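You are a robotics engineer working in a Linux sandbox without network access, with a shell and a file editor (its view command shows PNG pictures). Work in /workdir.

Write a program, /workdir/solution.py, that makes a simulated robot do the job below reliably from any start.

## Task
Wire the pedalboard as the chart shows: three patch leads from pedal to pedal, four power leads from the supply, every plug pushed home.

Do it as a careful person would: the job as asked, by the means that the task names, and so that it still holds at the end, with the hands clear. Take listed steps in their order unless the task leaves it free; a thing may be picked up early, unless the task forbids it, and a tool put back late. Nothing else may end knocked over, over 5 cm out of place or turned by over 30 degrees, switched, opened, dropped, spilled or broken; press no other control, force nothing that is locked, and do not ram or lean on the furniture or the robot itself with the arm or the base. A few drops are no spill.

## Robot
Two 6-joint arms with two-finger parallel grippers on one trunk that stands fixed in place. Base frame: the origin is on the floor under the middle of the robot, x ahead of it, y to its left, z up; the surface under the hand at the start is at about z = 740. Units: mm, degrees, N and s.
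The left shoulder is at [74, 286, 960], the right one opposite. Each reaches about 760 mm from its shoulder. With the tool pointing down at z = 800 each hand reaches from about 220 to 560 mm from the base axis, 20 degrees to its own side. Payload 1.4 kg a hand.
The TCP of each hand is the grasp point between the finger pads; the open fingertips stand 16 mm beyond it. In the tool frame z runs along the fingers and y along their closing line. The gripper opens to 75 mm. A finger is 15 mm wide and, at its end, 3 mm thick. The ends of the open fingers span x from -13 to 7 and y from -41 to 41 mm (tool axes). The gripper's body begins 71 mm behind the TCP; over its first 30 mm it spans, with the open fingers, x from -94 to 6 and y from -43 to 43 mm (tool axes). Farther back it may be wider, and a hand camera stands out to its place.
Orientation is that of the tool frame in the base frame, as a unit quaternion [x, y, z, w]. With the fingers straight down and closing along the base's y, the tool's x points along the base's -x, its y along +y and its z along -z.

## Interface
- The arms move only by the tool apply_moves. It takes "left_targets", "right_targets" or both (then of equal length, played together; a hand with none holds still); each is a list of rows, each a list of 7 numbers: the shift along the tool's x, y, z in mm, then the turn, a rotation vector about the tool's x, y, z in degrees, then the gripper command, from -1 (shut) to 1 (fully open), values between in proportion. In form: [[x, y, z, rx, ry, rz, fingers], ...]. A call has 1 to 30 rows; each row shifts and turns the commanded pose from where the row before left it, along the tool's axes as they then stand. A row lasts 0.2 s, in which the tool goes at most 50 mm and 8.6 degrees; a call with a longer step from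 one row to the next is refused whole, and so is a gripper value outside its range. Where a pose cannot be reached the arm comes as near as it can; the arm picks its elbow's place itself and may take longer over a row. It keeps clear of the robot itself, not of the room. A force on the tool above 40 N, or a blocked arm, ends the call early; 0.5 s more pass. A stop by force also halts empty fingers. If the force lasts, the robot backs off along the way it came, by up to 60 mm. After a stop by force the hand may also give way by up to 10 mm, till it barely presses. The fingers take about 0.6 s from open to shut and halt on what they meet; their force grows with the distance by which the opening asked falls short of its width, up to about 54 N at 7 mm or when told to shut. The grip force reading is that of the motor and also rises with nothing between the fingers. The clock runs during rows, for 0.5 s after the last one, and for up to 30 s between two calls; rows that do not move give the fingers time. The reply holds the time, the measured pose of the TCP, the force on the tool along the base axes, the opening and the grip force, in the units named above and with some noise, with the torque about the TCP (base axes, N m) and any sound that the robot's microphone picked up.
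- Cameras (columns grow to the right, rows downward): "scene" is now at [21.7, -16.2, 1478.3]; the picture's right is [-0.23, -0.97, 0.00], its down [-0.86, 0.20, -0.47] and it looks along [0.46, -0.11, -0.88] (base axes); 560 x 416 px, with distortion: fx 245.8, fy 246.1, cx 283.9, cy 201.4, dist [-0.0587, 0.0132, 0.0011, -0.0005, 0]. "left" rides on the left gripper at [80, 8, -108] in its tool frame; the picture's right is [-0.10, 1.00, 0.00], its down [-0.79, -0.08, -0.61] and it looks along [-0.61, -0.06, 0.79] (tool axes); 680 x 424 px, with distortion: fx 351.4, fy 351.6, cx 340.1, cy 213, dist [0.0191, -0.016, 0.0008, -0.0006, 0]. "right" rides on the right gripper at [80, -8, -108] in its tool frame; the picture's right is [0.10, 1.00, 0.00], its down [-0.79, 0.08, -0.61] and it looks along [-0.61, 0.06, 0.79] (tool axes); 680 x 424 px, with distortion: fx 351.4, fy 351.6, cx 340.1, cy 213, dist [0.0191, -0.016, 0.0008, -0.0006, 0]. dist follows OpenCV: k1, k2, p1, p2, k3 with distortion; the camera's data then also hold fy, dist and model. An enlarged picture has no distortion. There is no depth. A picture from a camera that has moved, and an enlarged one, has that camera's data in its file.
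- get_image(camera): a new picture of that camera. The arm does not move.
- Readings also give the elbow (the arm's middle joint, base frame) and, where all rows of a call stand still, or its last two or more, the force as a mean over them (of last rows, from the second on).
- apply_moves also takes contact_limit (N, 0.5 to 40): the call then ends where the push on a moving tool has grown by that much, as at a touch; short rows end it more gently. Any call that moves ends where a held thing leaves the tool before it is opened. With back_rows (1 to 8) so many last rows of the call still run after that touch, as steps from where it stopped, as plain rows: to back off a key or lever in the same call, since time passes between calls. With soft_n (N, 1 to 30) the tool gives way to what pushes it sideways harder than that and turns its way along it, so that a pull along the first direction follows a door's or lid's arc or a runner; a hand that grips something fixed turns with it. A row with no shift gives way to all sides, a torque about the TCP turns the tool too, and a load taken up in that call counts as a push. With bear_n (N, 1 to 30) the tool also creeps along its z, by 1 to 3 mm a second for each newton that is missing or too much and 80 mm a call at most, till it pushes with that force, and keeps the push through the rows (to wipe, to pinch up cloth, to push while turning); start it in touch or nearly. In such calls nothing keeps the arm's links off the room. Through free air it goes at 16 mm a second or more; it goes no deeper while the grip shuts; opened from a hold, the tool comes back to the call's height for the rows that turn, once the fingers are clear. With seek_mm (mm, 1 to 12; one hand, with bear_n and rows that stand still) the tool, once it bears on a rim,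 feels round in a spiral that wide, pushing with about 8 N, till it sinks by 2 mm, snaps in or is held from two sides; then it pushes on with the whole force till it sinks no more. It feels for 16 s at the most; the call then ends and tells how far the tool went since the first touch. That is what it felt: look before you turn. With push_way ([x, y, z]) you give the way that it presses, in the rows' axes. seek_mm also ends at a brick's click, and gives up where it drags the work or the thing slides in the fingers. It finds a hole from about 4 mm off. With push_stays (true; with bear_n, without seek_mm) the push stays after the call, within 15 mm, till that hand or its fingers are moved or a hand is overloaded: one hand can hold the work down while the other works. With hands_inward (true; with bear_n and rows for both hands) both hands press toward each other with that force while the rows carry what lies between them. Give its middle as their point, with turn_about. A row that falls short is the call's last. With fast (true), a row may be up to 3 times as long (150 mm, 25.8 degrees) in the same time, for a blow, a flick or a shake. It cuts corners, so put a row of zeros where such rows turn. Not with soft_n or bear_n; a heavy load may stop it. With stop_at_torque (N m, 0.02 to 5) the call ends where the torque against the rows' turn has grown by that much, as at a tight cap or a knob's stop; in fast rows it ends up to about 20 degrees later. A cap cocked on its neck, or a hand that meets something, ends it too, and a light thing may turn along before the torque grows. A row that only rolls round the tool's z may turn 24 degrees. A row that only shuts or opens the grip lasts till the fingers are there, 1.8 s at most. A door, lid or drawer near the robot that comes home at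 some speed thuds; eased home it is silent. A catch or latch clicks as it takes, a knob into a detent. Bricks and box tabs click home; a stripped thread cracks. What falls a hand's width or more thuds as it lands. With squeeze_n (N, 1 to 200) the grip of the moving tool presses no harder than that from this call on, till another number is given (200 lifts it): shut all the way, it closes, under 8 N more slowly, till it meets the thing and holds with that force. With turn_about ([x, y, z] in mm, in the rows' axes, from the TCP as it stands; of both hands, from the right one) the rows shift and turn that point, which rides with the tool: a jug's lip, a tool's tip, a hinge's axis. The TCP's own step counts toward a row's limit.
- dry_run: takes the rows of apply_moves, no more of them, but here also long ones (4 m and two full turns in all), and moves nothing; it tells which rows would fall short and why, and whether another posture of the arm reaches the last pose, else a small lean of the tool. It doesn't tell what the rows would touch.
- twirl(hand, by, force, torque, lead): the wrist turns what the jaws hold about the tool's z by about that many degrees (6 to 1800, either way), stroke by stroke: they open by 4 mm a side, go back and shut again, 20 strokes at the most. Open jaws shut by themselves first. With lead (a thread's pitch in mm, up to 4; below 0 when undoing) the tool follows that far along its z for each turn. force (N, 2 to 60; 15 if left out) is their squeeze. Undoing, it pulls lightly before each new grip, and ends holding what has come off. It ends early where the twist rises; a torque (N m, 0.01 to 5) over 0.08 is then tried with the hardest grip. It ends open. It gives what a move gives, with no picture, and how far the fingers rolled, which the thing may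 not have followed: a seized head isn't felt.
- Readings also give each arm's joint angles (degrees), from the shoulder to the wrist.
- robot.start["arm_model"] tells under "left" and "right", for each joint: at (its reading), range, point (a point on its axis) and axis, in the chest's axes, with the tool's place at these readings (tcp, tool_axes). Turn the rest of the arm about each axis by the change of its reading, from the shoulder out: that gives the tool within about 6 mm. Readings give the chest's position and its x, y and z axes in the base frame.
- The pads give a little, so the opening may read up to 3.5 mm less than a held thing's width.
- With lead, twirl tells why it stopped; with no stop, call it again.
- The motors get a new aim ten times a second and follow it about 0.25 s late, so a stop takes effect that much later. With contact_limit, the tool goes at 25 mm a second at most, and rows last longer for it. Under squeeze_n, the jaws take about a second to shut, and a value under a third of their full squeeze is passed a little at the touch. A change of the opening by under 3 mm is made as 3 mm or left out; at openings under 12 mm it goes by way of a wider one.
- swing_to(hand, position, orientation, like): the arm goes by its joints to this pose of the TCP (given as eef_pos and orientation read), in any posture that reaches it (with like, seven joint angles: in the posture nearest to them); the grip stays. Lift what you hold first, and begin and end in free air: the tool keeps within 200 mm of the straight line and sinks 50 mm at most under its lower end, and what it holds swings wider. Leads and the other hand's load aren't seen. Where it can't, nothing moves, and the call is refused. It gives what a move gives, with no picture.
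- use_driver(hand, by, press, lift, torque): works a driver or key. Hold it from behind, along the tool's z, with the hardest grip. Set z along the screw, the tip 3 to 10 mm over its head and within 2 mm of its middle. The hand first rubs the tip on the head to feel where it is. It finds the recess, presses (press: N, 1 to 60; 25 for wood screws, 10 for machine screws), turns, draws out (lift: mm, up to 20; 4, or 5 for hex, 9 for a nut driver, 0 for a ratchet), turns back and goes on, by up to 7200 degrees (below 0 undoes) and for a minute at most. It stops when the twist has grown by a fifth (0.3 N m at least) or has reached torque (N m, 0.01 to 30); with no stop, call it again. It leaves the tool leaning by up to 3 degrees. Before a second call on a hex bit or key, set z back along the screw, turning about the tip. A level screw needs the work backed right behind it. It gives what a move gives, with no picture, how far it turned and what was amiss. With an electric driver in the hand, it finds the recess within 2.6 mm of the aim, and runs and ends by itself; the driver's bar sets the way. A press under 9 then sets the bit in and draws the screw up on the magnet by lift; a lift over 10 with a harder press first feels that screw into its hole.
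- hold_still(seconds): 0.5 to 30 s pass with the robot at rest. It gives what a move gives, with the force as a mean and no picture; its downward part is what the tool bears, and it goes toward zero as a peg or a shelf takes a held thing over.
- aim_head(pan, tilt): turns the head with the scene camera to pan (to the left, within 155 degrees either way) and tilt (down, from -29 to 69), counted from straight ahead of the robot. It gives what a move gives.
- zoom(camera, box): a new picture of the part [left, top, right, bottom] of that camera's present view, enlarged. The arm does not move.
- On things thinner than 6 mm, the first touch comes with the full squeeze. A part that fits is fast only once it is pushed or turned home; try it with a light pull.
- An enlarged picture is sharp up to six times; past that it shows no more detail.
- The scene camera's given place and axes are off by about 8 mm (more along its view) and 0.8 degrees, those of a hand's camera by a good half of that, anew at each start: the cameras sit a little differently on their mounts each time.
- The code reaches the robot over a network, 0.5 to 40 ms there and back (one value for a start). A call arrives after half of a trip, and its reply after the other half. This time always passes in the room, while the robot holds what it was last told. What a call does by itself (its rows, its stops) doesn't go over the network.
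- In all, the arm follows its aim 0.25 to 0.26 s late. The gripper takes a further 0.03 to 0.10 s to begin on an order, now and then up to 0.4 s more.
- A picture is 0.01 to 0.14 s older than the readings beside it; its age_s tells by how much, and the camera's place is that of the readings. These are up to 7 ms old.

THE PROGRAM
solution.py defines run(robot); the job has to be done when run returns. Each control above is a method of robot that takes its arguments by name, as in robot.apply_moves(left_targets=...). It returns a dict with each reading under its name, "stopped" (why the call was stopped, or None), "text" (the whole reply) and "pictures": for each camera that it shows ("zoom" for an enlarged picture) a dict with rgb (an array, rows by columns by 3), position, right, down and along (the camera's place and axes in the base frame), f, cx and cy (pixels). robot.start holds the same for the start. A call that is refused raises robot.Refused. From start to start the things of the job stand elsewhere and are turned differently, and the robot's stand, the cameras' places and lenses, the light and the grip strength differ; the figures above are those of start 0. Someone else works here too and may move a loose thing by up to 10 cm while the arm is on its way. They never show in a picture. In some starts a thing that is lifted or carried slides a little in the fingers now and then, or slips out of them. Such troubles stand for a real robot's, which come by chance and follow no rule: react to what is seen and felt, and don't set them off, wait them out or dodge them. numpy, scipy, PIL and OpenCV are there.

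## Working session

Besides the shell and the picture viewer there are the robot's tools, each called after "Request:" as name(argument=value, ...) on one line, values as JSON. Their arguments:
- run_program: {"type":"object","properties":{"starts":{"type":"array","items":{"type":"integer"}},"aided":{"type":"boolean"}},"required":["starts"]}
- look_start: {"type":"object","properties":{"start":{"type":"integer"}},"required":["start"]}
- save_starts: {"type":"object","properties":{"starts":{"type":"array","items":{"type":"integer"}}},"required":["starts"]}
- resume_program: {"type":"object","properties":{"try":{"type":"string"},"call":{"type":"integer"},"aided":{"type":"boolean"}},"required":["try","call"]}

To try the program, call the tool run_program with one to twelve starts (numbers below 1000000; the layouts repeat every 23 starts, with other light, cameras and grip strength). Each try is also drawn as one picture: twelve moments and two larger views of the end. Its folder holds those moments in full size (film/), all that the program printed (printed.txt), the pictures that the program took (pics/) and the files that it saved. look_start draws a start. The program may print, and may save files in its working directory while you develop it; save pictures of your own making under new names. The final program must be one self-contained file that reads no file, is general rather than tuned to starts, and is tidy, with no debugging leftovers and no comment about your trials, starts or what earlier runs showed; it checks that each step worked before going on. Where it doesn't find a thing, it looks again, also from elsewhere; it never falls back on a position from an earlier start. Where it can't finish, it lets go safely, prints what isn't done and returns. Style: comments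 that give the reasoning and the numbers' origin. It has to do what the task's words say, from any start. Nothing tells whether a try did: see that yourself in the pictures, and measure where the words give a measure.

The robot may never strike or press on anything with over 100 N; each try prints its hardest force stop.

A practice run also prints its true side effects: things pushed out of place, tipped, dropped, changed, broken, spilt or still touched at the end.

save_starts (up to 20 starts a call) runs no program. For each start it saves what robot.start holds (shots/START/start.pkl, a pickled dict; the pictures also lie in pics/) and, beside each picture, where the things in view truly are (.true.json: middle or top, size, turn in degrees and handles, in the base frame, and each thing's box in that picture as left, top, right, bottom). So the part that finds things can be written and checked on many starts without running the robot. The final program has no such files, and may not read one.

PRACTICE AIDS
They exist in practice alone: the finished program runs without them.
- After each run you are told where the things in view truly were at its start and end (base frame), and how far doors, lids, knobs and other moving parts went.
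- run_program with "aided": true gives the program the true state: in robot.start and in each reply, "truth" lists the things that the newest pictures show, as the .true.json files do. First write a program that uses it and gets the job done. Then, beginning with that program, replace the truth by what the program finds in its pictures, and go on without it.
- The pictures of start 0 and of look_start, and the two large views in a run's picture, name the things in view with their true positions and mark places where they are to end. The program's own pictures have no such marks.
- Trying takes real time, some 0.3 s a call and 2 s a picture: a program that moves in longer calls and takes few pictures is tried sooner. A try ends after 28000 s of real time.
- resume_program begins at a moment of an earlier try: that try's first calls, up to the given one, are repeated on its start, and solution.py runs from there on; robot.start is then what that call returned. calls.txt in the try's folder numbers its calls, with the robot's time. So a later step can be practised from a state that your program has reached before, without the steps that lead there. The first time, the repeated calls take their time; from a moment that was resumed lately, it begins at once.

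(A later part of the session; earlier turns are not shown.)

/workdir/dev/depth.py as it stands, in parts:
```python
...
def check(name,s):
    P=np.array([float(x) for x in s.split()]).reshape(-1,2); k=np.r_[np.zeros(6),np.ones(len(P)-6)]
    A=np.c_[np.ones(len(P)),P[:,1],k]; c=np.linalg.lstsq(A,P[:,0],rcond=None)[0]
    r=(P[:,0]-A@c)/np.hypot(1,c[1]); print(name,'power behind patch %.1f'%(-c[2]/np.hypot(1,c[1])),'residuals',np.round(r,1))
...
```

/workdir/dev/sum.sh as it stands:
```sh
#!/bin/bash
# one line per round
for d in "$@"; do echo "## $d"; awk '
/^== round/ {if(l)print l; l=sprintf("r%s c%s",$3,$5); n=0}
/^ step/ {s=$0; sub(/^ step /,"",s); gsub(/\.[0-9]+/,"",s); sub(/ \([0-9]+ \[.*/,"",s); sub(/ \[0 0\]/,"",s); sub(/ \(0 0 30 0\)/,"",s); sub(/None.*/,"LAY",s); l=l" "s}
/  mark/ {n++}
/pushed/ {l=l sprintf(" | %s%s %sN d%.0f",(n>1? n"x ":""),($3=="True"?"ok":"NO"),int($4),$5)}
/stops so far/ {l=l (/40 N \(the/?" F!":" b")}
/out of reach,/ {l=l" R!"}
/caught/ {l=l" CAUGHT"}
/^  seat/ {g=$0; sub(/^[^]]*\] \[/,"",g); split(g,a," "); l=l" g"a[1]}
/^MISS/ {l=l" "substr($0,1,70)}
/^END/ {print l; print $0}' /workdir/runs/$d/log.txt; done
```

```bash
cd /workdir/dev && for s in 213 214 215 216 217 218; do ./sum.sh 053_start$s; done
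```

```text
## 053_start213
r1 c27 13 blue [-256 -176] -93 right (16 0 20 0) DELAY IN | ok 10N d32 g-0.0
r2 c70 3 blue [-227 109] 99 right (0 0 30 2) PHASE OUT  | ok 12N d33 g0.0
r3 c116 10 orange [-226 -265] -96 right (0 0 20 0) REVERB IN | ok 10N d33 g-0.0
r4 c158 4 orange [-186 -158] 150 right (-27 0 30 2) DELAY OUT  | ok 15N d36 g-0.0
r5 c205 8 orange [-172 240] 86 left (-8 0 20 0) DRIVE OUT | ok 13N d33 g-0.0
r6 c247 1 orange [-181 158] -148 left (0 0 20 2) PHASE IN  | ok 10N d34 g0.0
r7 c291 5 white [-171 -90] 85 right DELAY 9V | ok 10N d9 g0.0
r8 c337 8 white [-134 -43] 71 right supply 3  | ok 10N d6 g-0.5
r9 c374 6 white [-26 293] 83 left (0 15 30 0) PHASE 9V | 4x ok 10N d5 g-0.3
r10 c454 0 white [-178 28] -118 left supply 2  | ok 15N d14 g-0.4
r11 c497 6 black [-113 279] 81 left DRIVE 9V | ok 13N d11 g0.1
r12 c549 0 black [-205 102] -84 left supply 1  | ok 10N d14 g0.1
r13 c590 10 black [-97 -42] 90 right [-40 0] REVERB 9V | ok 10N d13 g-0.1
r14 c639 0 black [-176 -82] 71 right supply 4  | ok 15N d13 g0.0
r15 c680 g-0.1 g0.3 g0.2 g0.0 g0.2 g0.3 g0.1 g0.1 g-0.0 g0.6 g0.4 g0.2 g0.0 g0.3
r16 c714
END calls 714 t 995.00 real 2055.92 cpu 75.92
## 053_start214
r1 c27 13 blue [-264 233] 97 left PHASE OUT | ok 13N d31 g0.2
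r2 c73 3 blue [-219 -116] -103 left (0 0 30 2) DELAY IN  | ok 10N d34 g0.5
r3 c112 9 orange [-214 64] -94 left REVERB IN | NO 10N d22 g-10.1
r4 c154 g-11.0 | ok 18N d30 g0.0
r5 c178 1 orange [-187 -171] 158 right (0 0 20 0) DELAY OUT  | ok 15N d33 g0.1
r6 c225 14 orange [-160 -49] 92 left (-16 0 20 0) DRIVE OUT | ok 10N d33 g-0.1
r7 c268 7 orange [-185 168] -152 left (180 0 30 0) LAY
r8 c287 1 orange [-149 113] -121 left (8 0 20 0) PHASE IN  | ok 15N d33 g0.2
r9 c332 3 black [-65 -251] -72 right REVERB 9V | ok 10N d12 g0.0
r10 c383 4 black [-147 -136] 42 right supply 4  | ok 18N d12 g0.2
r11 c424 7 white [-113 268] 90 left PHASE 9V | ok 13N d9 g-0.8
r12 c473 g-0.8 | NO 15N d10 g0.1
r13 c494 0 white [-163 17] -113 left supply 2  | ok 13N d11 g-0.2
r14 c539 8 black [-59 164] 87 left (0 15 30 0) [-52 -30] DRIVE 9V MISS a finger came down on something
r15 c559 13 black [-62 -140] -87 left (0 15 30 0) [-17 10] DRIVE 9V | ok 13N d11 g0.2
r16 c613 5 black [-149 62] -77 left [-10 17] supply 1  | ok 13N d10 g-1.0
r17 c655 g-2.0 | NO 15N d9 g0.2
r18 c679 13 white [-119 -113] 57 right [-26 15] DELAY 9V | ok 15N d10 g-0.3
r19 c727 4 white [-179 -42] 110 right supply 3  | ok 15N d13 MISS out of the right arm's reach
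r20 c772 g-0.4
r21 c778 g0.2 g0.1 g0.4 g0.2 g0.2 g-0.0 g0.3 g-0.0 g-0.0 g0.2 g0.2 g0.2 g0.1 g-0.1
r22 c812
END calls 812 t 1211.30 real 2439.60 cpu 104.83
## 053_start215
r1 c27 9 blue [-256 149] 87 left (0 0 20 2) PHASE OUT | ok 10N d34 g0.2
r2 c69 2 blue [-253 -93] -118 left DELAY IN  | ok 12N d34 g0.4
r3 c111 9 orange [-175 -265] -90 right (8 0 20 0) REVERB IN | ok 10N d32 g-0.4
r4 c154 1 orange [-182 -158] 150 right (0 0 20 0) DELAY OUT  | ok 18N d33 g-0.0
r5 c204 10 orange [-201 242] 96 left DRIVE OUT | ok 10N d31 g0.6
r6 c249 8 orange [-184 164] -151 left (180 0 30 0) LAY
r7 c268 3 orange [-161 129] -130 left (8 0 20 2) PHASE IN  | ok 10N d33 g0.0
r8 c317 6 white [-61 -32] 86 left (-27 0 30 0) PHASE 9V | ok 10N d9 g0.0
r9 c364 1 white [-150 0] -109 left [-10 0] supply 2  | ok 18N d11 g0.4
r10 c412 9 black [-164 192] 100 left [10 0] DRIVE 9V | ok 10N d11 g-0.2
r11 c465 3 black [-212 103] -85 left supply 1  | ok 10N d11 g0.1
r12 c507 9 black [-141 -322] -90 right REVERB 9V | ok 10N d10 g0.1
r13 c563 3 black [-180 -147] 62 right supply 4  | ok 10N d12 g-0.0
r14 c606 18 white [-73 286] 100 left supply 3 | ok 10N d11 g0.2
r15 c657 9 white [-141 -145] -96 left [0 10] DELAY 9V  | 2x NO 12N d9 g-3.8
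r16 c709 g-4.2 | ok 15N d11 g-0.3
r17 c733 g0.1 g0.3 g0.1 g0.1 g0.1 g-0.1 g0.2 g0.1 g0.1 g0.1 g0.1 g0.1 g0.0 g0.1
r18 c767
END calls 767 t 1092.30 real 2162.92 cpu 86.53
## 053_start216
r1 c27 10 blue [-238 209] 90 left PHASE OUT | ok 10N d32 g0.1
r2 c71 3 blue [-241 -98] -108 left (0 0 30 2) DELAY IN  | NO 12N d21 g-10.0
r3 c115 g-10.1 | ok 15N d29 g0.1
r4 c142 10 orange [-165 122] -72 left PHASE IN | ok 10N d33 g-0.0
r5 c184 8 orange [-186 216] 159 left (180 0 30 0) LAY
r6 c205 0 orange [-93 303] 89 left DRIVE OUT  | ok 15N d32 g0.1
r7 c255 10 orange [-203 -258] -98 right (27 0 30 0) REVERB IN | ok 10N d30 g-0.5
r8 c299 1 orange [-184 -161] 152 right (-8 0 20 0) DELAY OUT  | ok 15N d33 g0.2
r9 c345 5 black [-28 65] 82 left (0 15 30 0) DRIVE 9V | ok 10N d11 g-0.0
r10 c400 1 black [-153 81] -60 left [0 10] supply 1  | ok 13N d11 g-0.3
r11 c442 5 white [-114 -0] -105 left [26 15] PHASE 9V | ok 10N d9 g-0.1
r12 c494 0 white [-172 25] -114 left supply 2  | ok 10N d12 g-0.2
r13 c536 13 white [-127 -59] 90 right [-0 -10] DELAY 9V | ok 15N d9 g0.1
r14 c583 17 white [-177 -64] 109 right LAY MISS out of the right arm's reach
r15 c609 8 white [-83 31] 93 left (-16 0 30 0) [-8 5] supply 3  | ok 10N d9 g0.2
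r16 c650 15 black [-140 311] 86 left supply 4 | ok 14N d11 g-0.1
r17 c706 4 black [-121 -194] -49 right [-20 34] REVERB 9V  | NO 23N d10 g-2.6
r18 c753 g-5.3 | ok 10N d10 g0.3
r19 c775 g0.5 g0.3 g0.1 g0.1 g-0.7 g0.1 g0.5 g-0.0 g-0.0 g0.3 g0.1 g0.1 g0.2 g0.0
r20 c809 g-0.8 | NO 15N d10 g0.1
r21 c830
END calls 830 t 1211.30 real 2416.97 cpu 89.42
## 053_start217
r1 c27 11 orange [-148 -249] -66 right REVERB IN | ok 15N d32 g0.2
r2 c72 12 orange [-195 -187] 157 right TUG 51 (180 0 0 0) LAY
r3 c94 14 orange [-136 -95] 112 right TUG 66 LAY
r4 c114 0 orange [-99 -83] 100 right DELAY OUT  | ok 10N d35 g0.2
r5 c164 10 blue [-183 -152] -77 right (8 0 20 0) DELAY IN | ok 13N d33 g-0.0
r6 c211 4 blue [-214 113] 92 right (0 0 30 2) PHASE OUT  | NO 12N d25 g-9.5
r7 c255 g-9.7 | ok 13N d30 g0.4
r8 c280 8 orange [-187 298] 92 left (0 0 30 2) DRIVE OUT | ok 18N d33 g0.0
r9 c326 3 orange [-181 158] -147 left (8 0 20 2) PHASE IN  | ok 13N d33 g0.3
r10 c375 5 white [-153 -121] 106 right DELAY 9V | ok 13N d10 g0.1
r11 c426 0 white [-157 -60] 90 right supply 3  | ok 10N d10 g0.1
r12 c467 6 white [-105 271] 80 left PHASE 9V | ok 18N d9 g-0.4
r13 c519 0 white [-192 71] -109 left supply 2  | 2x ok 18N d12 g-0.0
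r14 c581 6 black [-153 284] 87 left DRIVE 9V | ok 13N d11 g0.2
r15 c636 0 black [-188 94] -77 left supply 1  | ok 15N d14 g0.1
r16 c680 6 black [-39 -307] -84 right REVERB 9V | ok 10N d9 g0.1
r17 c735 0 black [-177 -73] 73 right supply 4  | ok 15N d12 g0.2
r18 c774 g0.1 g0.4 g0.3 g0.2 g-0.1 g0.2 g0.0 g0.1 g0.4 g0.2 g0.2 g0.2 g0.0 g0.2
r19 c808
END calls 808 t 1162.40 real 2319.95 cpu 92.12
## 053_start218
r1 c27 9 blue [-260 -88] -98 right (8 0 20 0) DELAY IN | ok 15N d33 g0.9
r2 c70 2 blue [-212 136] 107 right PHASE OUT  | ok 12N d34 g0.2
r3 c109 11 orange [-188 -101] -94 right (0 0 20 0) REVERB IN | ok 13N d32 g-0.9
r4 c155 g-0.3
r5 c161 8 orange [-187 -168] 152 right (180 0 30 0) LAY
r6 c181 1 orange [-133 -96] 115 right (0 0 20 0) DELAY OUT  MISS a finger came down on something
r7 c199 1 orange [-141 -106] 116 right (-8 0 20 0) DELAY OUT  | ok 13N d33 g-0.1
r8 c247 12 orange [-119 183] -82 left PHASE IN | ok 15N d31 g2.3
r9 c291 16 orange [-182 223] 151 left (180 0 30 0) LAY
r10 c314 2 orange [-81 305] 83 left (0 0 20 2) DRIVE OUT  MISS a finger came down on something
r11 c332 6 orange [-81 305] 83 left (0 0 20 2) DRIVE OUT  MISS a finger came down on something
r12 c344 10 orange [-81 305] 83 left (0 0 20 2) DRIVE OUT  MISS a finger came down on something
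r13 c356 14 orange [-81 305] 83 left (0 0 20 2) DRIVE OUT  MISS a finger came down on something
r14 c369 18 orange [-81 304] 83 left (0 0 20 2) DRIVE OUT  MISS a finger came down on something
r15 c381 22 orange [-81 304] 83 left (0 0 20 2) DRIVE OUT  MISS a finger came down on something
r16 c394 23 orange [-78 307] 76 right TUG 51 LAY
r17 c415 16 orange [-130 287] 113 left (180 0 30 0) LAY
r18 c435 25 orange [-90 304] 89 left (0 0 20 0) DRIVE OUT  | ok 10N d34 g0.4
r19 c483 5 black [-133 -216] -101 right supply 4 | ok 13N d11 g0.1
r20 c536 4 black [-184 -174] -81 right REVERB 9V  MISS the fingers closed at 0.0 mm, not on the plug alone
r21 c556 0 black [-182 -198] -85 right REVERB 9V  | ok 10N d12 g0.4
r22 c599 7 white [-132 -33] 77 right [-5 -8] DELAY 9V | ok 13N d9 g0.1
r23 c649 0 white [-168 -42] 103 right supply 3  | ok 18N d13 g-0.4
r24 c694 12 black [-94 67] -136 left (0 25 30 0) [8 -5] DRIVE 9V MISS a finger came down on something
r25 c710 15 white [45 360] 60 left PHASE 9V | ok 10N d9 g-0.2
r26 c760 22 white [-189 44] -140 left LAY
r27 c782 26 white [-165 14] -123 left [-0 -10] LAY
r28 c801 12 white [-142 -5] -111 right (27 0 30 0) [-10 -17] supply 2  | ok 15N d11 g-0.0
r29 c840 13 black [-65 119] -113 left (0 25 30 0) [-34 20] DRIVE 9V MISS a finger came down on something
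r30 c854 17 black [-65 121] -118 left (0 25 30 0) [-34 20] DRIVE 9V MISS a finger came down on something
r31 c869 18 black [-160 311] 175 left (180 0 30 0) LAY
r32 c891 20 black [-66 118] -104 left (0 15 30 0) [-34 20] DRIVE 9V CAUGHT CAUGHT MISS its cable has caught on something
r33 c909 23 black [-208 287] 168 left (180 0 0 0) LAY
r34 c928 31 black [-66 115] -111 right (180 0 45 0) [-0 -50] LAY MISS a finger came down on something
r35 c948 21 black [-94 251] 31 left [10 17] supply 1 MISS it no longer lies where it was seen
r36 c960 25 black [-96 252] 30 right [10 17] LAY MISS it no longer lies where it was seen
r37 c973 26 black [-96 198] -36 left TUG 105 LAY MISS a finger came down on something
r38 c989 27 black [-89 202] -32 left TUG 90 [5 8] LAY
r39 c1013 21 black [-184 309] 133 left (180 0 30 0) LAY
r40 c1039 18 black [-208 292] 145 right (-8 0 30 0) supply 1 MISS out of the right arm's reach
r41 c1059 30 black [-213 303] 139 left TUG 45 (180 0 30 0) LAY
r42 c1080 20 black [-180 301] 125 right (-8 0 30 0) supply 1 | ok 14N d10 g0.5
r43 c1139 5 black [-115 194] 52 left [-0 -20] DRIVE 9V  F! | ok 13N d11 g1.5
r44 c1184 g0.5 g0.3 g0.5 g0.2 g-0.2 g0.1 g0.4 g0.1 g0.2 g0.4 g0.3 g-0.0 g0.2 g-0.3
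r45 c1218
END calls 1218 t 1875.00 real 3461.08 cpu 258.17
```

```bash
cd /workdir/dev && python - <<'E'
from depth import check
for n,s in {207:'498 96 500 52 519 -283 522 -328 504 -10 516 -222 500 -71 489 126 495 20 502 -101',
208:'458 215 462 171 498 -207 494 -163 468 110 488 -101 448 245 467 48 484 -133 472 -11',
209:'399 154 398 109 395 -226 394 -271 398 47 395 -164 392 184 390 -14 388 -195 389 -74',
210:'503 255 499 211 466 -123 462 -167 493 149 473 -61 480 89 499 287 462 -91 474 30',
211:'490 203 492 159 506 -177 508 -221 495 97 504 -115 482 233 490 35 493 -24 498 -146',
212:'523 249 521 205 503 -130 501 -174 518 143 507 -68 517 281 507 83 498 -99 504 23',
213:'465 206 470 162 505 -172 509 -216 476 100 498 -110 455 236 475 39 481 -21 466 131',
214:'482 -56 479 -101 507 323 504 279 500 217 486 5 489 157 502 354 477 -25 484 96',
215:'552 303 552 259 552 -77 552 -121 552 197 552 -15 544 334 544 136 545 228 544 106',
216:'516 323 517 279 517 -57 518 -101 517 217 517 5 510 66 510 -132 510 -26 510 96',
217:'493 172 489 128 459 -207 456 -251 483 66 465 -145 488 203 470 6 455 -175 465 -54',
218:'502 129 509 85 561 -246 567 -290 519 24 551 -185 521 -37 490 158 549 -217 530 -97'}.items(): check(n,s)
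E
```

```text
207 power behind patch 7.1 residuals [ 0.2 -0.3 -0.3  0.1  0.2  0.2 -0.2  0.   0.   0.1]
208 power behind patch 7.1 residuals [ 0.  -0.1 -0.1  0.1  0.1  0.   0.   0.3  0.1 -0.3]
209 power behind patch 7.1 residuals [ 0.2 -0.3  0.3 -0.2  0.3 -0.3 -0.1  0.1  0.1 -0.2]
210 power behind patch 7.3 residuals [-0.3  0.  -0.4 -0.1  0.1  0.6  0.2 -0.1 -0.2  0. ]
211 power behind patch 7.0 residuals [-0.2 -0.1 -0.3 -0.1  0.3  0.4  0.1 -0.3  0.2  0. ]
212 power behind patch 7.4 residuals [-0.1  0.2 -0.5 -0.2  0.4  0.3 -0.3 -0.1  0.4  0. ]
213 power behind patch 7.4 residuals [-0.3  0.2  0.5 -0.1 -0.3 -0.1  0.3 -0.2 -0.4  0.4]
214 power behind patch 7.3 residuals [ 0.1  0.  -0.  -0.1  0.   0.   0.2  0.2  0.3 -0.7]
215 power behind patch 7.8 residuals [-0.  -0.   0.   0.  -0.   0.  -0.3 -0.2  0.7 -0.2]
216 power behind patch 7.2 residuals [-0.6  0.4 -0.4  0.6  0.2 -0.2  0.1 -0.3 -0.1  0.2]
217 power behind patch 7.7 residuals [ 0.3  0.1 -0.5  0.4 -0.4  0.1  0.2 -0.5  0.4 -0.2]
218 power behind patch 7.2 residuals [-0.1 -0.   0.3 -0.5  0.5 -0.1  0.3 -0.3  0.2 -0.1]
```

```bash
cd /workdir/dev && awk '/^== round 10 /,/^== round 17 /' ../runs/053_start218/log.txt | grep -v '<d[0-9]*>' | cut -c1-220 | head -120
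```

```text
== round 10 call 314 t 469.60 real 1002.69
slid ([0.2 -0.0 0.0] 0.00)
 lead orange PHASE IN 3 (([-82.0 305.0] 84 1.04))
 lead white None 3 (([-133.0 -32.0] 74 1.19) ([-184.0 -245.0] -103 1.16))
 lead white None 22 (([46.0 361.0] 61 1.18) ([-56.0 168.0] -117 1.14))
 lead black None 13 (([-134.0 -216.0] -101 1.04) ([-70.0 80.0] 70 0.83))
 step 2.77 orange [-81.6 305.3] 83.86 left (0.00 0.00 20.00 2.50) [0.0 0.0] DRIVE OUT 
  look left 5 [1.0 -1.5 0.6] [-0.2 -0.2 -0.0] res [-0.0 -0.7 0.3] 10
  near (([-1.5 5.8] -3.71 1.09))
  hover [-1.2 0.2 2.3] z 2.29 (-0.00 7.78) [-16.6 8.2 -1.8] 1.70
  hover [0.9 0.2 0.0] z 0.04 (-0.00 6.28) [-15.7 6.7 -2.4] 1.71
  hover [-7.1 -0.3 3.2] z 9.18 (18.00 13.97) [-3.6 -4.1 5.4] 1.39
  hover [5.3 -1.1 2.6] z 8.18 (34.00 41.94) [-1.0 8.6 10.2] 1.16
     settle [-1.4 -1.3 -10.6] [0.3 0.0 -0.5]
     settle [0.8 0.3 0.1] [0.1 0.1 -0.0]
     settle [0.8 0.3 -13.9] [0.1 0.1 -0.0]
     settle [-0.2 -0.3 -6.8] [-0.2 0.1 0.5]
  down [-0.8 0.2 -6.1] (-2.60 1.00 9.50)
MISS a finger came down on something
== round 11 call 332 t 493.20 real 1027.54
slid ([0.2 -0.0 0.0] 0.00)
 lead orange PHASE IN 2 (([-82.0 305.0] 83 1.05))
 lead white None 3 (([-133.0 -32.0] 75 1.19) ([-184.0 -245.0] -103 1.16))
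 lead white None 22 (([46.0 361.0] 61 1.18) ([-56.0 168.0] -117 1.14))
 lead black None 13 (([-134.0 -216.0] -101 1.04) ([-70.0 80.0] 71 0.82))
 step 6.56 orange [-81.5 305.0] 83.24 left (0.00 0.00 20.00 2.50) [0.0 0.0] DRIVE OUT 
    or 23.55 orange [-81.5 305.0] 83.24 right (0.00 0.00 45.00 0.00) [0.0 0.0] None ([-128.1 284.0 -24.8] 105.00)
    or 24.95 orange [-81.5 305.0] 83.24 left (180.00 0.00 30.00 0.00) [0.0 0.0] None ([-132.1 299.0 -23.8] -75.00)
  look left 5 [0.2 -0.6 0.6] [-0.0 -0.1 0.1] res [0.0 -0.4 0.4] 3
  near (([-1.2 4.8] -2.66 1.08))
  hover [-0.4 0.2 2.3] z 2.27 (-0.00 8.30) [-14.3 8.5 -0.9] 1.91
     settle [-2.4 0.6 -9.5] [0.5 0.2 -0.3]
     settle [1.7 0.1 0.1] [0.1 -0.1 0.1]
     settle [1.7 0.1 -13.9] [0.1 -0.1 0.1]
     settle [1.8 -0.2 -7.0] [-0.1 -0.2 0.2]
  down [0.1 -1.6 -6.2] (-2.30 0.30 9.30)
MISS a finger came down on something
== round 12 call 344 t 513.40 real 1047.71
slid ([0.2 -0.0 0.0] 0.00)
 lead orange PHASE IN 2 (([-82.0 305.0] 83 1.05))
 lead white None 3 (([-133.0 -32.0] 74 1.19) ([-184.0 -245.0] -103 1.16))
 lead white None 22 (([46.0 361.0] 61 1.18) ([-56.0 168.0] -117 1.14))
 lead black None 13 (([-134.0 -216.0] -101 1.05) ([-70.0 80.0] 72 0.82))
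 step 10.55 orange [-81.6 305.0] 83.15 left (0.00 0.00 20.00 2.50) [0.0 0.0] DRIVE OUT 
    or 25.54 orange [-81.6 305.0] 83.15 right (0.00 0.00 45.00 0.00) [0.0 0.0] None ([-128.1 284.0 -24.8] 105.00)
    or 28.94 orange [-81.6 305.0] 83.15 left (180.00 0.00 30.00 0.00) [0.0 0.0] None ([-132.1 299.0 -23.8] -75.00)
  look left 5 [-0.1 -0.5 0.2] [-0.0 -0.0 0.1] res [-0.1 -0.4 0.2] 1
  near (([-0.8 5.3] -2.47 1.09))
  hover [0.4 0.1 0.7] z 0.70 (-0.00 6.67) [-14.8 6.8 -0.8] 1.90
     settle [-0.8 1.4 -10.6] [0.4 0.2 -0.5]
     settle [0.4 -0.1 0.4] [0.0 -0.0 -0.2]
     settle [0.4 -0.1 -13.6] [0.0 -0.0 -0.2]
     settle [-0.3 0.4 -7.1] [0.0 -0.0 0.1]
  down [0.3 0.5 -6.6] (-1.20 0.40 9.40)
MISS a finger came down on something
== round 13 call 356 t 533.50 real 1067.31
slid ([0.2 -0.0 0.0] 0.00)
 lead orange PHASE IN 3 (([-82.0 305.0] 83 1.05))
 lead white None 3 (([-133.0 -32.0] 75 1.19) ([-184.0 -245.0] -102 1.16))
 lead white None 23 (([46.0 361.0] 61 1.18) ([-56.0 168.0] -117 1.14))
 lead black None 13 (([-134.0 -216.0] -101 1.04) ([-70.0 80.0] 72 0.81))
 step 14.44 orange [-81.6 305.0] 83.36 left (0.00 0.00 20.00 2.50) [0.0 0.0] DRIVE OUT 
    or 27.42 orange [-81.6 305.0] 83.36 right (0.00 0.00 45.00 0.00) [0.0 0.0] None ([-128.1 284.0 -24.8] 105.00)
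    or 32.82 orange [-81.6 305.0] 83.36 left (180.00 0.00 30.00 0.00) [0.0 0.0] None ([-132.1 299.0 -23.8] -75.00)
  look left 5 [-0.0 -0.5 0.2] [-0.0 -0.0 0.0] res [-0.0 -0.4 0.2] 1
  near (([-1.0 5.1] -2.45 1.10))
  hover [-0.8 0.3 2.2] z 2.21 (-0.00 8.56) [-13.9 8.8 -1.0] 2.01
     settle [-0.8 0.1 -9.8] [0.6 0.1 -0.5]
     settle [1.9 -0.5 1.5] [-0.3 -0.2 0.3]
     settle [1.0 0.6 -0.8] [-0.1 -0.4 0.1]
     settle [1.0 0.6 -14.8] [-0.1 -0.4 0.1]
     settle [-2.4 0.7 -7.2] [0.3 0.4 -0.1]
  down [0.7 2.5 -6.8] (0.30 0.40 8.50)
MISS a finger came down on something
== round 14 call 369 t 554.50 real 1087.11
slid ([0.2 -0.0 0.0] 0.00)
 lead orange PHASE IN 3 (([-82.0 305.0] 83 1.04))
 lead white None 3 (([-133.0 -32.0] 74 1.19) ([-184.0 -245.0] -102 1.16))
 lead white None 23 (([46.0 361.0] 61 1.18) ([-56.0 168.0] -117 1.14))
 lead black None 13 (([-134.0 -216.0] -101 1.05) ([-70.0 80.0] 70 0.81))
 step 18.36 orange [-81.6 304.9] 83.05 left (0.00 0.00 20.00 2.50) [0.0 0.0] DRIVE OUT 
    or 23.20 orange [-77.2 308.0] 72.67 right TUG 51.00 (0.00 0.00 30.00 0.00) [0.0 0.0] None ([-120.1 254.1 -23.8] 105.00)
    or 23.20 orange [-77.2 308.0] 72.67 left TUG 51.00 (180.00 0.00 30.00 0.00) [0.0 0.0] None ([-123.5 266.7 -23.8] -75.00)
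  look left 5 [0.0 -0.3 0.1] [-0.0 -0.0 0.1] res [0.0 -0.3 0.1] 0
  near (([-1.1 5.0] -2.07 1.09))
  hover [0.3 0.0 0.9] z 0.94 (-0.00 6.65) [-14.7 6.8 -0.8] 1.90
     settle [-1.0 -0.1 -9.8] [0.3 0.1 -0.6]
     settle [0.9 -0.0 1.1] [0.0 -0.2 0.1]
     settle [0.9 -0.0 -12.9] [0.0 -0.2 0.1]
     settle [-0.1 0.1 -7.4] [0.1 0.0 -0.0]
  down [-0.0 0.5 -6.7] (-1.40 0.30 8.40)
MISS a finger came down on something
== round 15 call 381 t 574.70 real 1107.32
slid ([0.2 -0.0 0.0] 0.00)
 lead orange PHASE IN 2 (([-82.0 305.0] 83 1.05))
 lead white None 3 (([-133.0 -32.0] 74 1.19) ([-184.0 -245.0] -102 1.16))
 lead white None 23 (([46.0 361.0] 61 1.18) ([-56.0 168.0] -117 1.14))
 lead black None 13 (([-134.0 -216.0] -101 1.04) ([-70.0 80.0] 71 0.82))
 step 22.51 orange [-81.7 304.9] 83.29 left (0.00 0.00 20.00 2.50) [0.0 0.0] DRIVE OUT 
    or 23.54 orange [-75.8 308.2] 72.67 right TUG 51.00 (0.00 0.00 30.00 0.00) [0.0 0.0] None ([-120.1 254.1 -23.8] 105.00)
    or 23.54 orange [-75.8 308.2] 72.67 left TUG 51.00 (180.00 0.00 30.00 0.00) [0.0 0.0] None ([-123.5 266.7 -23.8] -75.00)
  look left 5 [-0.2 -0.4 0.2] [0.0 0.0 0.1] res [-0.1 -0.3 0.2] 0
  near (([-0.7 4.7] -2.42 1.10))
  hover [-0.2 0.5 1.7] z 1.74 (-0.00 7.86) [-14.4 8.1 -0.9] 1.96
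     settle [-0.4 -0.7 -9.4] [0.4 0.3 -0.8]
     settle [3.0 -1.5 1.5] [-0.2 -0.7 0.1]
     settle [-1.3 1.1 -0.4] [0.1 0.2 0.1]
     settle [-1.3 1.1 -14.4] [0.1 0.2 0.1]
     settle [-2.0 1.4 -7.2] [0.4 0.9 -0.1]
  down [1.7 3.2 -6.6] (-1.50 0.20 7.90)
MISS a finger came down on something
== round 16 call 394 t 596.50 real 1130.02
slid ([0.2 -0.0 0.0] 0.01)
 lead orange PHASE IN 3 (([-82.0 305.0] 83 1.05))
 lead white None 3 (([-133.0 -32.0] 75 1.19) ([-184.0 -245.0] -102 1.16))
 lead white None 22 (([46.0 361.0] 61 1.18) ([-56.0 168.0] -117 1.14))
 lead black None 13 (([-134.0 -216.0] -101 1.05) ([-70.0 80.0] 72 0.80))
 step 23.11 orange [-78.4 307.6] 76.00 right TUG 51.00 (0.00 0.00 30.00 0.00) [0.0 0.0] None ([-120.1 254.1 -23.8] 105.00)
    or 23.11 orange [-78.4 307.6] 76.00 left TUG 51.00 (180.00 0.00 30.00 0.00) [0.0 0.0] None ([-123.5 266.7 -23.8] -75.00)
    or 24.37 orange [-79.6 307.9] 77.33 right TUG 66.00 (0.00 0.00 30.00 0.00) [0.0 0.0] None ([-116.2 239.6 -23.8] 105.00)
```

```bash
cd /workdir/dev && cat p2.py
```

```text
# ---------------------------------------------------------------------------------------------
# An arm: where it truly is, and how to bring it somewhere.

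class Arm:
    JOINTS = [0, 1, 3, 4, 5, 6]       # of the seven readings; the third joint is fixed
    # The joints give way like springs; these figures come from the readings under known loads.
    STIFFNESS = np.array([80, 80, 80, 10, 10, 10]) * RAD    # N m per degree, from aim to reading
    FLEX = np.array([0, 0, 0, .3, .7, 0])                   # degrees per N m that no reading shows
    FRICTION = np.array([.12, .25, .25, .3, .22, .15])      # degrees by which a joint stops short, at least
    PLAY = np.array([.12, .02, .01, .01, .04, .03])         # backlash, degrees either way
    # What differs from start to start, with its spread: the six joints' zeros, the camera's shift
    # and turn on its mount, the arm's shift and turn against the board, and the wrist's two flexes.
    SPREAD = np.r_[1, .8, .8, 2.5, 2.5, 3, [4.5] * 3, [.4] * 3, [12] * 3, .3, .4, 1.5, .15, .4]
    # The robot keeps these points of the hand (body, camera, fingers) ahead of or over the upper
    # front edge of the plate that its arms stand on. Both are fitted to what dry_run refuses.
    BULK = np.r_[corners((-78, 6), (-40, 40), (-55, -90, -120)), corners((74,), (3, 13), (-101, -124)),
                 corners((-37, 6), (-33, 33), (-30,)), corners((0,), (-16, 16), (16,))]
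    PLATE = np.array([184, 0, 870])

    def __init__(self, robot, board, name):
        self.robot, self.board, self.name = robot, board, name
        self.side = 1 if name == 'left' else -1
        model, chest = robot.start['arm_model'][name], np.array(robot.start['chest position'])
        self.zero, self.limits, points, axes = (np.array(model[key])[self.JOINTS] for key in ('at', 'range', 'point', 'axis'))
        self.points, self.axes = points + chest, axes / norm(axes)[:, None]
        self.tcp, self.tool = model['tcp'] + chest, rotm(rotv(np.array(model['tool_axes']).T))
        self.errors, self.doubt = np.zeros(20), np.diag(self.SPREAD ** 2)
        self.errors[18:] = .3, .9
        self.q, self.play = self.zero, np.zeros(6)
        self.read(robot.start)
        self.commanded, self.aim, self.width = self.reading, self.q, 75.
        self.other, self.snaps = None, 0

    def read(self, reply):
        self.reply = reply
        self.reading = (np.array(reply[self.name + '_eef_pos'], float),
                        Rotation.from_quat(reply[self.name + '_orientation']).as_matrix())
        q = np.array(reply[self.name + '_joint angles'])[self.JOINTS]
        p, _, points, axes = self.chain(q)      # the joints read to 0.1 degrees only; the TCP's reading is finer
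        slopes = np.cross(axes, p - points) * RAD
        q = q + slopes @ np.linalg.solve(slopes.T @ slopes + 5 * np.eye(3), self.reading[0] - p)
        self.q, self.play = q, np.clip(self.play - (q - self.q), -self.PLAY, self.PLAY)
        self.opening = reply[self.name + '_gripper_width']

    def chain(self, q):
        """As the robot reckons it, in the base frame: TCP, tool axes, the joints' points and axes."""
        turns = rotm(self.axes * ((q - self.zero) * RAD)[..., None])
        R, shift, points, axes = np.broadcast_to(np.eye(3), q.shape[:-1] + (3, 3)), 0, [], []
        for i in range(6):
            points.append(R @ self.points[i] + shift)
            axes.append(R @ self.axes[i])
            R = R @ turns[..., i, :, :]
            shift = points[-1] - R @ self.points[i]
        return R @ self.tcp + shift, R @ self.tool, np.stack(points, -2), np.stack(axes, -2)

    def load(self, q):
        """The torque (N m) of the hand's 1.3 kg on the fourth and fifth joints."""
        _, R, points, axes = self.chain(q)
        centre = (.35 * points[..., 4, :] + .95 * points[..., 5, :] + 30 * R[..., 2]) / 1.3
        return (np.cross(centre[..., None, :] - points[..., 3:5, :], -1.3 * 9.81e-3 * EZ) * axes[..., 3:5, :]).sum(-1)

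    def model(self, q):
        """The same as `chain`, but as it truly is, and in the board's frame."""
        true = q + self.errors[:6]
        true[..., 3:5] += self.load(q) * self.errors[18:]
        p, R, points, axes = self.chain(true)
        turn = self.board.turn.T @ rotm(self.errors[15:18] * RAD) @ self.board.axes.T
        shift = (self.errors[12:15] - self.board.shift) @ self.board.turn - turn @ self.board.origin
        return p @ turn.T + shift, turn @ R, points @ turn.T + shift, axes @ turn.T

    def pose(self, pushing=False):
        """Where the tool is."""
        flex = self.FLEX * self.STIFFNESS * (self.aim - self.q) if pushing else 0
        return self.model(self.q + self.play - flex)[:2]

    def solve(self, p, R, q=None):
        """Joint angles for tool poses, and their margins (-99: out of reach)."""
        p = np.broadcast_to(p, np.broadcast_shapes(np.shape(p), R.shape[:-1]))
        if q is None:
            azimuth = bearing(p - self.model(self.q)[2][0])
            q = np.stack(np.broadcast_arrays(-self.side * azimuth, 30, 100, 40, 90,
                                             self.side * wrap(heading_of(R) - azimuth)), -1)
        q = np.array(np.broadcast_to(q, p.shape[:-1] + (6,)), float)
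        for _ in range(16):
            at, Q, points, axes = self.model(q)
            error = np.concatenate([p - at, 200 * rotv(R @ back(Q))], -1)    # a turn counts at 200 mm
            if norm(error).max() < .03:
                break
            slopes = np.concatenate([np.cross(axes, at[..., None, :] - points), 200 * axes], -1)
            step = np.linalg.solve(slopes @ back(slopes) + 25 * np.eye(6), slopes @ error[..., None])[..., 0] / RAD
            q += step / np.maximum(np.abs(step).max(-1, keepdims=True) / 20, 1)
            q[..., 2] = np.maximum(q[..., 2], 5)      # the elbow stays bent the one way
        return q, np.where(norm(error) < .5, self.margin(q), -99)

    def margin(self, q):
        """Degrees left to the nearest joint's end; or, if fewer, half the mm left to the robot's plate."""
        p, R = self.chain(q)[:2]
        room = (p[..., None, :] + self.BULK * [1, self.side, 1] @ back(R) - self.PLATE)[..., ::2].max(-1).min(-1)
        return np.minimum(np.minimum(q - self.limits[:, 0], self.limits[:, 1] - q).min(-1), room / 2)

    # Seeing. Each picture of the board corrects the errors, as in a Kalman filter.

    def picture(self, box=None):
        """A picture whose camera pose is the one given with it, in the tool's frame."""
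        view = View(self.robot.zoom(camera=self.name, box=box) if box else self.robot.get_image(camera=self.name))
        R = self.chain(self.q)[1]
        return view.at((view.p - self.reading[0]) @ R, R.T @ view.R)

    def in_tool(self, picture, errors=None):
        errors = self.errors if errors is None else errors
        turn = rotm(errors[9:12] * RAD)
        return picture.at(turn @ picture.p + errors[6:9], turn @ picture.R)

    def in_room(self, picture):
        (p, R), view = self.pose(), self.in_tool(picture)
        return view.at(p + R @ view.p, R @ view.R)

    def zoom(self, X):
        """An enlarged picture round points of the tool's frame."""
        return self.picture(self.in_tool(self.wide).box(X))

    def slopes(self, view):
        """How each of the errors shifts and turns the camera."""
        def turning(axes, pivots):
            return np.hstack([np.cross(axes, view.p - pivots), axes]) * RAD

        def shifting(axes):
            return np.hstack([axes, 0 * axes])

        p, R, points, axes = self.model(self.q)
        joints, first = turning(axes, points), self.board.turn
        return np.vstack([joints, shifting(R.T), turning(R.T, p), shifting(first),
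                          turning(first, (self.errors[12:15] - self.board.shift) @ first),
                          joints[3:5] * self.load(self.q)[:, None]]).T

    def learn(self, misfit, noise):
        """One update of the filter. `misfit` gives measured minus expected, and the latter's slopes."""
        before = self.errors
        for _ in range(4):
            error, slopes = misfit()
            gain = self.doubt @ slopes.T @ np.linalg.inv(slopes @ self.doubt @ slopes.T + noise)
            self.errors = before + gain @ (error + slopes @ (self.errors - before))
        self.doubt = self.doubt - gain @ slopes @ self.doubt

    def look(self):
        """A whole picture, placed by the model; and placed by the board's marks (None if too few show)."""
        self.wide = self.picture()
        view = self.in_room(self.wide)
        noise = np.diag(np.repeat([.35, .1 * RAD], 3) ** 2)       # what the model leaves unexplained
        doubt = np.diag(self.slopes(view) @ self.doubt @ self.slopes(view).T + noise)
        spread, turn = np.sqrt(doubt[:3].sum()), np.sqrt(doubt[3:].sum()) / RAD
        seen, marks, info = resect(view, spread, turn, (32, 10, 3) if turn > 1 else (8, 3))
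        if marks < (10 if turn > 1 else 5):
            dbg.log('  no marks', self.name, marks)  #DBG
            return view, None

        def misfit():
            now = self.in_room(self.wide)
            return np.r_[seen.p - now.p, rotv(seen.R @ now.R.T)], self.slopes(now)

        noise = noise + np.linalg.inv(info + np.diag([.01] * 3 + [100] * 3))
        error, slopes = misfit()
        e0 = error  #DBG
        chi = error @ np.linalg.solve(slopes @ self.doubt @ slopes.T + noise, error)  #DBG
        if error @ np.linalg.solve(slopes @ self.doubt @ slopes.T + noise, error) < 100:    # else the board has moved
            self.learn(misfit, noise)
        dbg.log('  look', self.name, marks, e0[:3], e0[3:] / RAD, 'res', misfit()[0][:3], round(chi))  #DBG
        return self.in_room(self.wide), seen

    def learn_fingertips(self, pictures):
        """The board shows where the camera is, the wide open fingers how it sits on the hand."""
        right = np.array([(-27, 37.5, -10), (-7, 37.5, 16), (5, 37.5, 16), (5, 40.3, 16), (4.9, 44.1, -8)])
        fingers = np.array([right, right[::-1] * [1, -1, 1]])

        def middles(errors):
            return self.in_tool(self.wide, errors).project(fingers).mean(1).ravel()

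        def misfit():
            shifts = [find_finger(pictures, outline) for outline in self.in_tool(self.wide).project(fingers)]
            moved = np.array([middles(self.errors + .01 * e) for e in np.eye(20)])
            return np.ravel(shifts), (moved - middles(self.errors)).T / .01

        before = self.errors, self.doubt
        e0 = misfit()[0]  #DBG
        self.learn(misfit, .5 ** 2 * np.eye(4))
        dbg.log('  tips', self.name, e0, misfit()[0], before[0][6:12], self.errors[6:12])  #DBG
        if norm(misfit()[0]) < 1.5 and np.abs(self.errors[9:12]).max() < 1.5:
            return True
        self.errors, self.doubt = before      # no place of the camera explains both fingers
        return False

    # Moving. Moves are planned in joint angles, so the arm's aim is known at all times.

    def legs(self, qs):
        """The shifts and turns, in the tool's axes, from the commanded pose through these postures."""
        p, R = (np.concatenate([[now], then]) for now, then in zip(self.commanded, self.chain(np.array(qs))))
        return np.hstack([apply(back(R[:-1]), np.diff(p, axis=0)), rotv(back(R[:-1]) @ R[1:]) / RAD])

    def send(self, qs, others=None, **options):
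        """Takes the arm through these postures; and, in step with it, the other arm through those."""
        moves = {self: qs, self.other: others} if others else {self: qs}
        legs = {arm: arm.legs(moves[arm]) for arm in moves}
        counts = np.max([norm(each.reshape(-1, 2, 3)) / (49, 8.5) for each in legs.values()], (0, 2)).astype(int) + 1   # a row's limits
        rows = {arm: np.array([[*leg[:3] @ rotm(leg[3:] * RAD * i / n) / n, *leg[3:] / n, arm.width / 37.5 - 1]
                               for leg, n in zip(legs[arm], counts) for i in range(n)]) for arm in moves}
        for i in range(0, counts.sum(), 30):
            reply = self.robot.apply_moves(**{arm.name + '_targets': rows[arm][i:i + 30].tolist() for arm in moves}, **options)
            dbg.reply(reply)  #DBG
            self.read(reply)
            self.other.read(reply)
            self.snaps += 'snap' in reply['text']
            if reply['stopped'] or 'out of reach' in reply['text']:
                self.regain()
                self.other.regain()
                raise Miss(reply['stopped'] or f'the {self.name} arm fell short')
        for arm in moves:
            arm.commanded, arm.aim = arm.chain(moves[arm][-1])[:2], moves[arm][-1]

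    def regain(self):
        """Sets the commanded pose to where the hand is, after a move that ended elsewhere."""
        here, q = self.reading, self.q
        try:
            self.read(self.robot.swing_to(hand=self.name, position=self.reply[self.name + '_eef_pos'],
                                          orientation=self.reply[self.name + '_orientation'],
                                          like=self.reply[self.name + '_joint angles']))
        except self.robot.Refused as why:
            print(f'{self.name} arm: {why}')
        self.commanded, self.aim = here, q

    def arc(self, q0, q1, step=40):
        """From one posture to another by the joints."""
        (p0, p1), _, _, _ = self.model(np.array([q0, q1]))
        n = int(max(1.15 * norm(p1 - p0) / step, np.abs(q1 - q0).max() / 6)) + 1
        return list(np.linspace(q0, q1, n + 1)[1:])

    def line(self, q0, p1, R1, step=25):
        """From a posture to a pose in a straight line; where that can't be, in an arch or by the joints."""
        q1, margin = self.solve(p1, R1)
        if margin < -1:
            raise Miss(f'out of the {self.name} arm\'s reach')
        p0, R0 = self.model(q0)[:2]
        turn = wrap(heading_of(R1) - heading_of(R0))
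        turn += 360 * np.round((self.turn(q0, q1) - turn) / 360)
        rest = rotv(R0.T @ about(EZ, -turn) @ R1)
        n = int(max(norm(p1 - p0) / step, (abs(turn) + norm(rest) / RAD) / 6)) + 1
        t = np.arange(1, n + 1)[:, None] / n
        for arch in (0, 20, 45):
            qs, margins = self.solve(p0 + t * (p1 - p0) + arch * np.sin(np.pi * t) * EZ,
                                     about(EZ, turn * t[:, 0]) @ R0 @ rotm(rest * t), q0 + t * (q1 - q0))
            if margins.min() >= min(0, self.margin(q0), margin) - .1:
                return list(qs)
        return self.arc(q0, q1, step)

    def turn(self, q0, q1):
        """About how far, and which way round, the hand turns between two postures."""
        return self.side * ((q1 - q0)[..., 5] - (q1 - q0)[..., 0])

    def route(self, *poses, swing=False):
        qs = self.arc(self.aim, self.solve(*poses[0])[0]) if swing else self.line(self.aim, *poses[0])
        for pose in poses[1:]:
            qs += self.line(qs[-1], *pose)
        return qs

    def lag(self):
        """How far the hand is held back from its aim. Friction and weight explain up to 10 mm."""
        return norm(self.commanded[0] - self.reading[0])

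    def go(self, *poses, swing=False):
        """Through these poses in free air; with `swing`, by the joints to the first."""
        qs = self.route(*poses, swing=swing)
        self.send(qs + qs[-1:])
        if self.lag() > 35:
            dbg.log('  short', self.aim - self.q)  #DBG
            self.regain()
            raise Miss(f'the {self.name} arm did not get where it was sent')

    def carry(self, *poses):
        """Like `go`, with a lead in the hand. Should its cable catch, the soft arm would pull with
        about 10 N more for each 50 mm, so it goes in such stretches, and back if it is held."""
        qs = [self.aim] + self.route(*poses)
        legs = self.legs(qs)
        ends = [*np.flatnonzero(np.diff(np.cumsum(norm(legs[:, :3]) + norm(legs[:, 3:])) // 60)) + 1, len(qs) - 1]
        for start, end in zip([0] + ends, ends):
            self.send(qs[start + 1:end + 1] or qs[-1:])
            dbg.lags.append(round(self.lag()))  #DBG
            if self.lag() > 22:
                dbg.log('  caught', self.pose()[0], self.commanded[0] - self.reading[0], self.reply[self.name + '_force'])  #DBG
                self.send(qs[end::-1])
                raise Miss('its cable has caught on something')
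        dbg.log('  lags', dbg.lags); dbg.lags.clear()  #DBG

    def nudge(self, p, R):
        """A short move that makes up for friction and backlash. A joint that goes on the same way
        will lag as it does now; one that turns back will lag on the other side."""
        short = self.solve(p, R, self.q)[0] - self.q - self.play
        way, lag = np.tanh(short / .1), self.aim - self.q
        slack = np.maximum(self.FRICTION - np.sign(short) * lag, 0) + self.PLAY + np.sign(short) * self.play
        aim = np.clip(self.aim + short + way * slack, *(self.limits + [1, -1]).T)
        self.send(self.arc(self.aim, aim, 10) + [aim])

    def settle(self, p, R, within, tries):
        """Brings the tool exactly to a pose close by. Gives what is left of the way."""
        for _ in range(tries):
            at, Q = self.pose()
            dbg.log('     settle', p - at, rotv(R @ Q.T) / RAD)  #DBG
            if norm(p - at) < within and norm(rotv(R @ Q.T)) < RAD:
                break
            self.nudge(p, R)
        return p - self.pose()[0]

    def give(self, q, point, force):
        """How far the joints give when the tool presses on a point with this force. The wrist is so
        soft that a plain push of 12 N would tip the hand by 20 degrees; to push straight, each
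        joint has to be aimed so far beyond its place."""
        points, axes = self.model(q)[2:]
        return np.cross(axes, point - points) @ force / 1000 * (1 / self.STIFFNESS + self.FLEX)

    def grip(self, width, squeeze=200):
        self.width = width
        self.send([self.aim] * 3, squeeze_n=squeeze)
```

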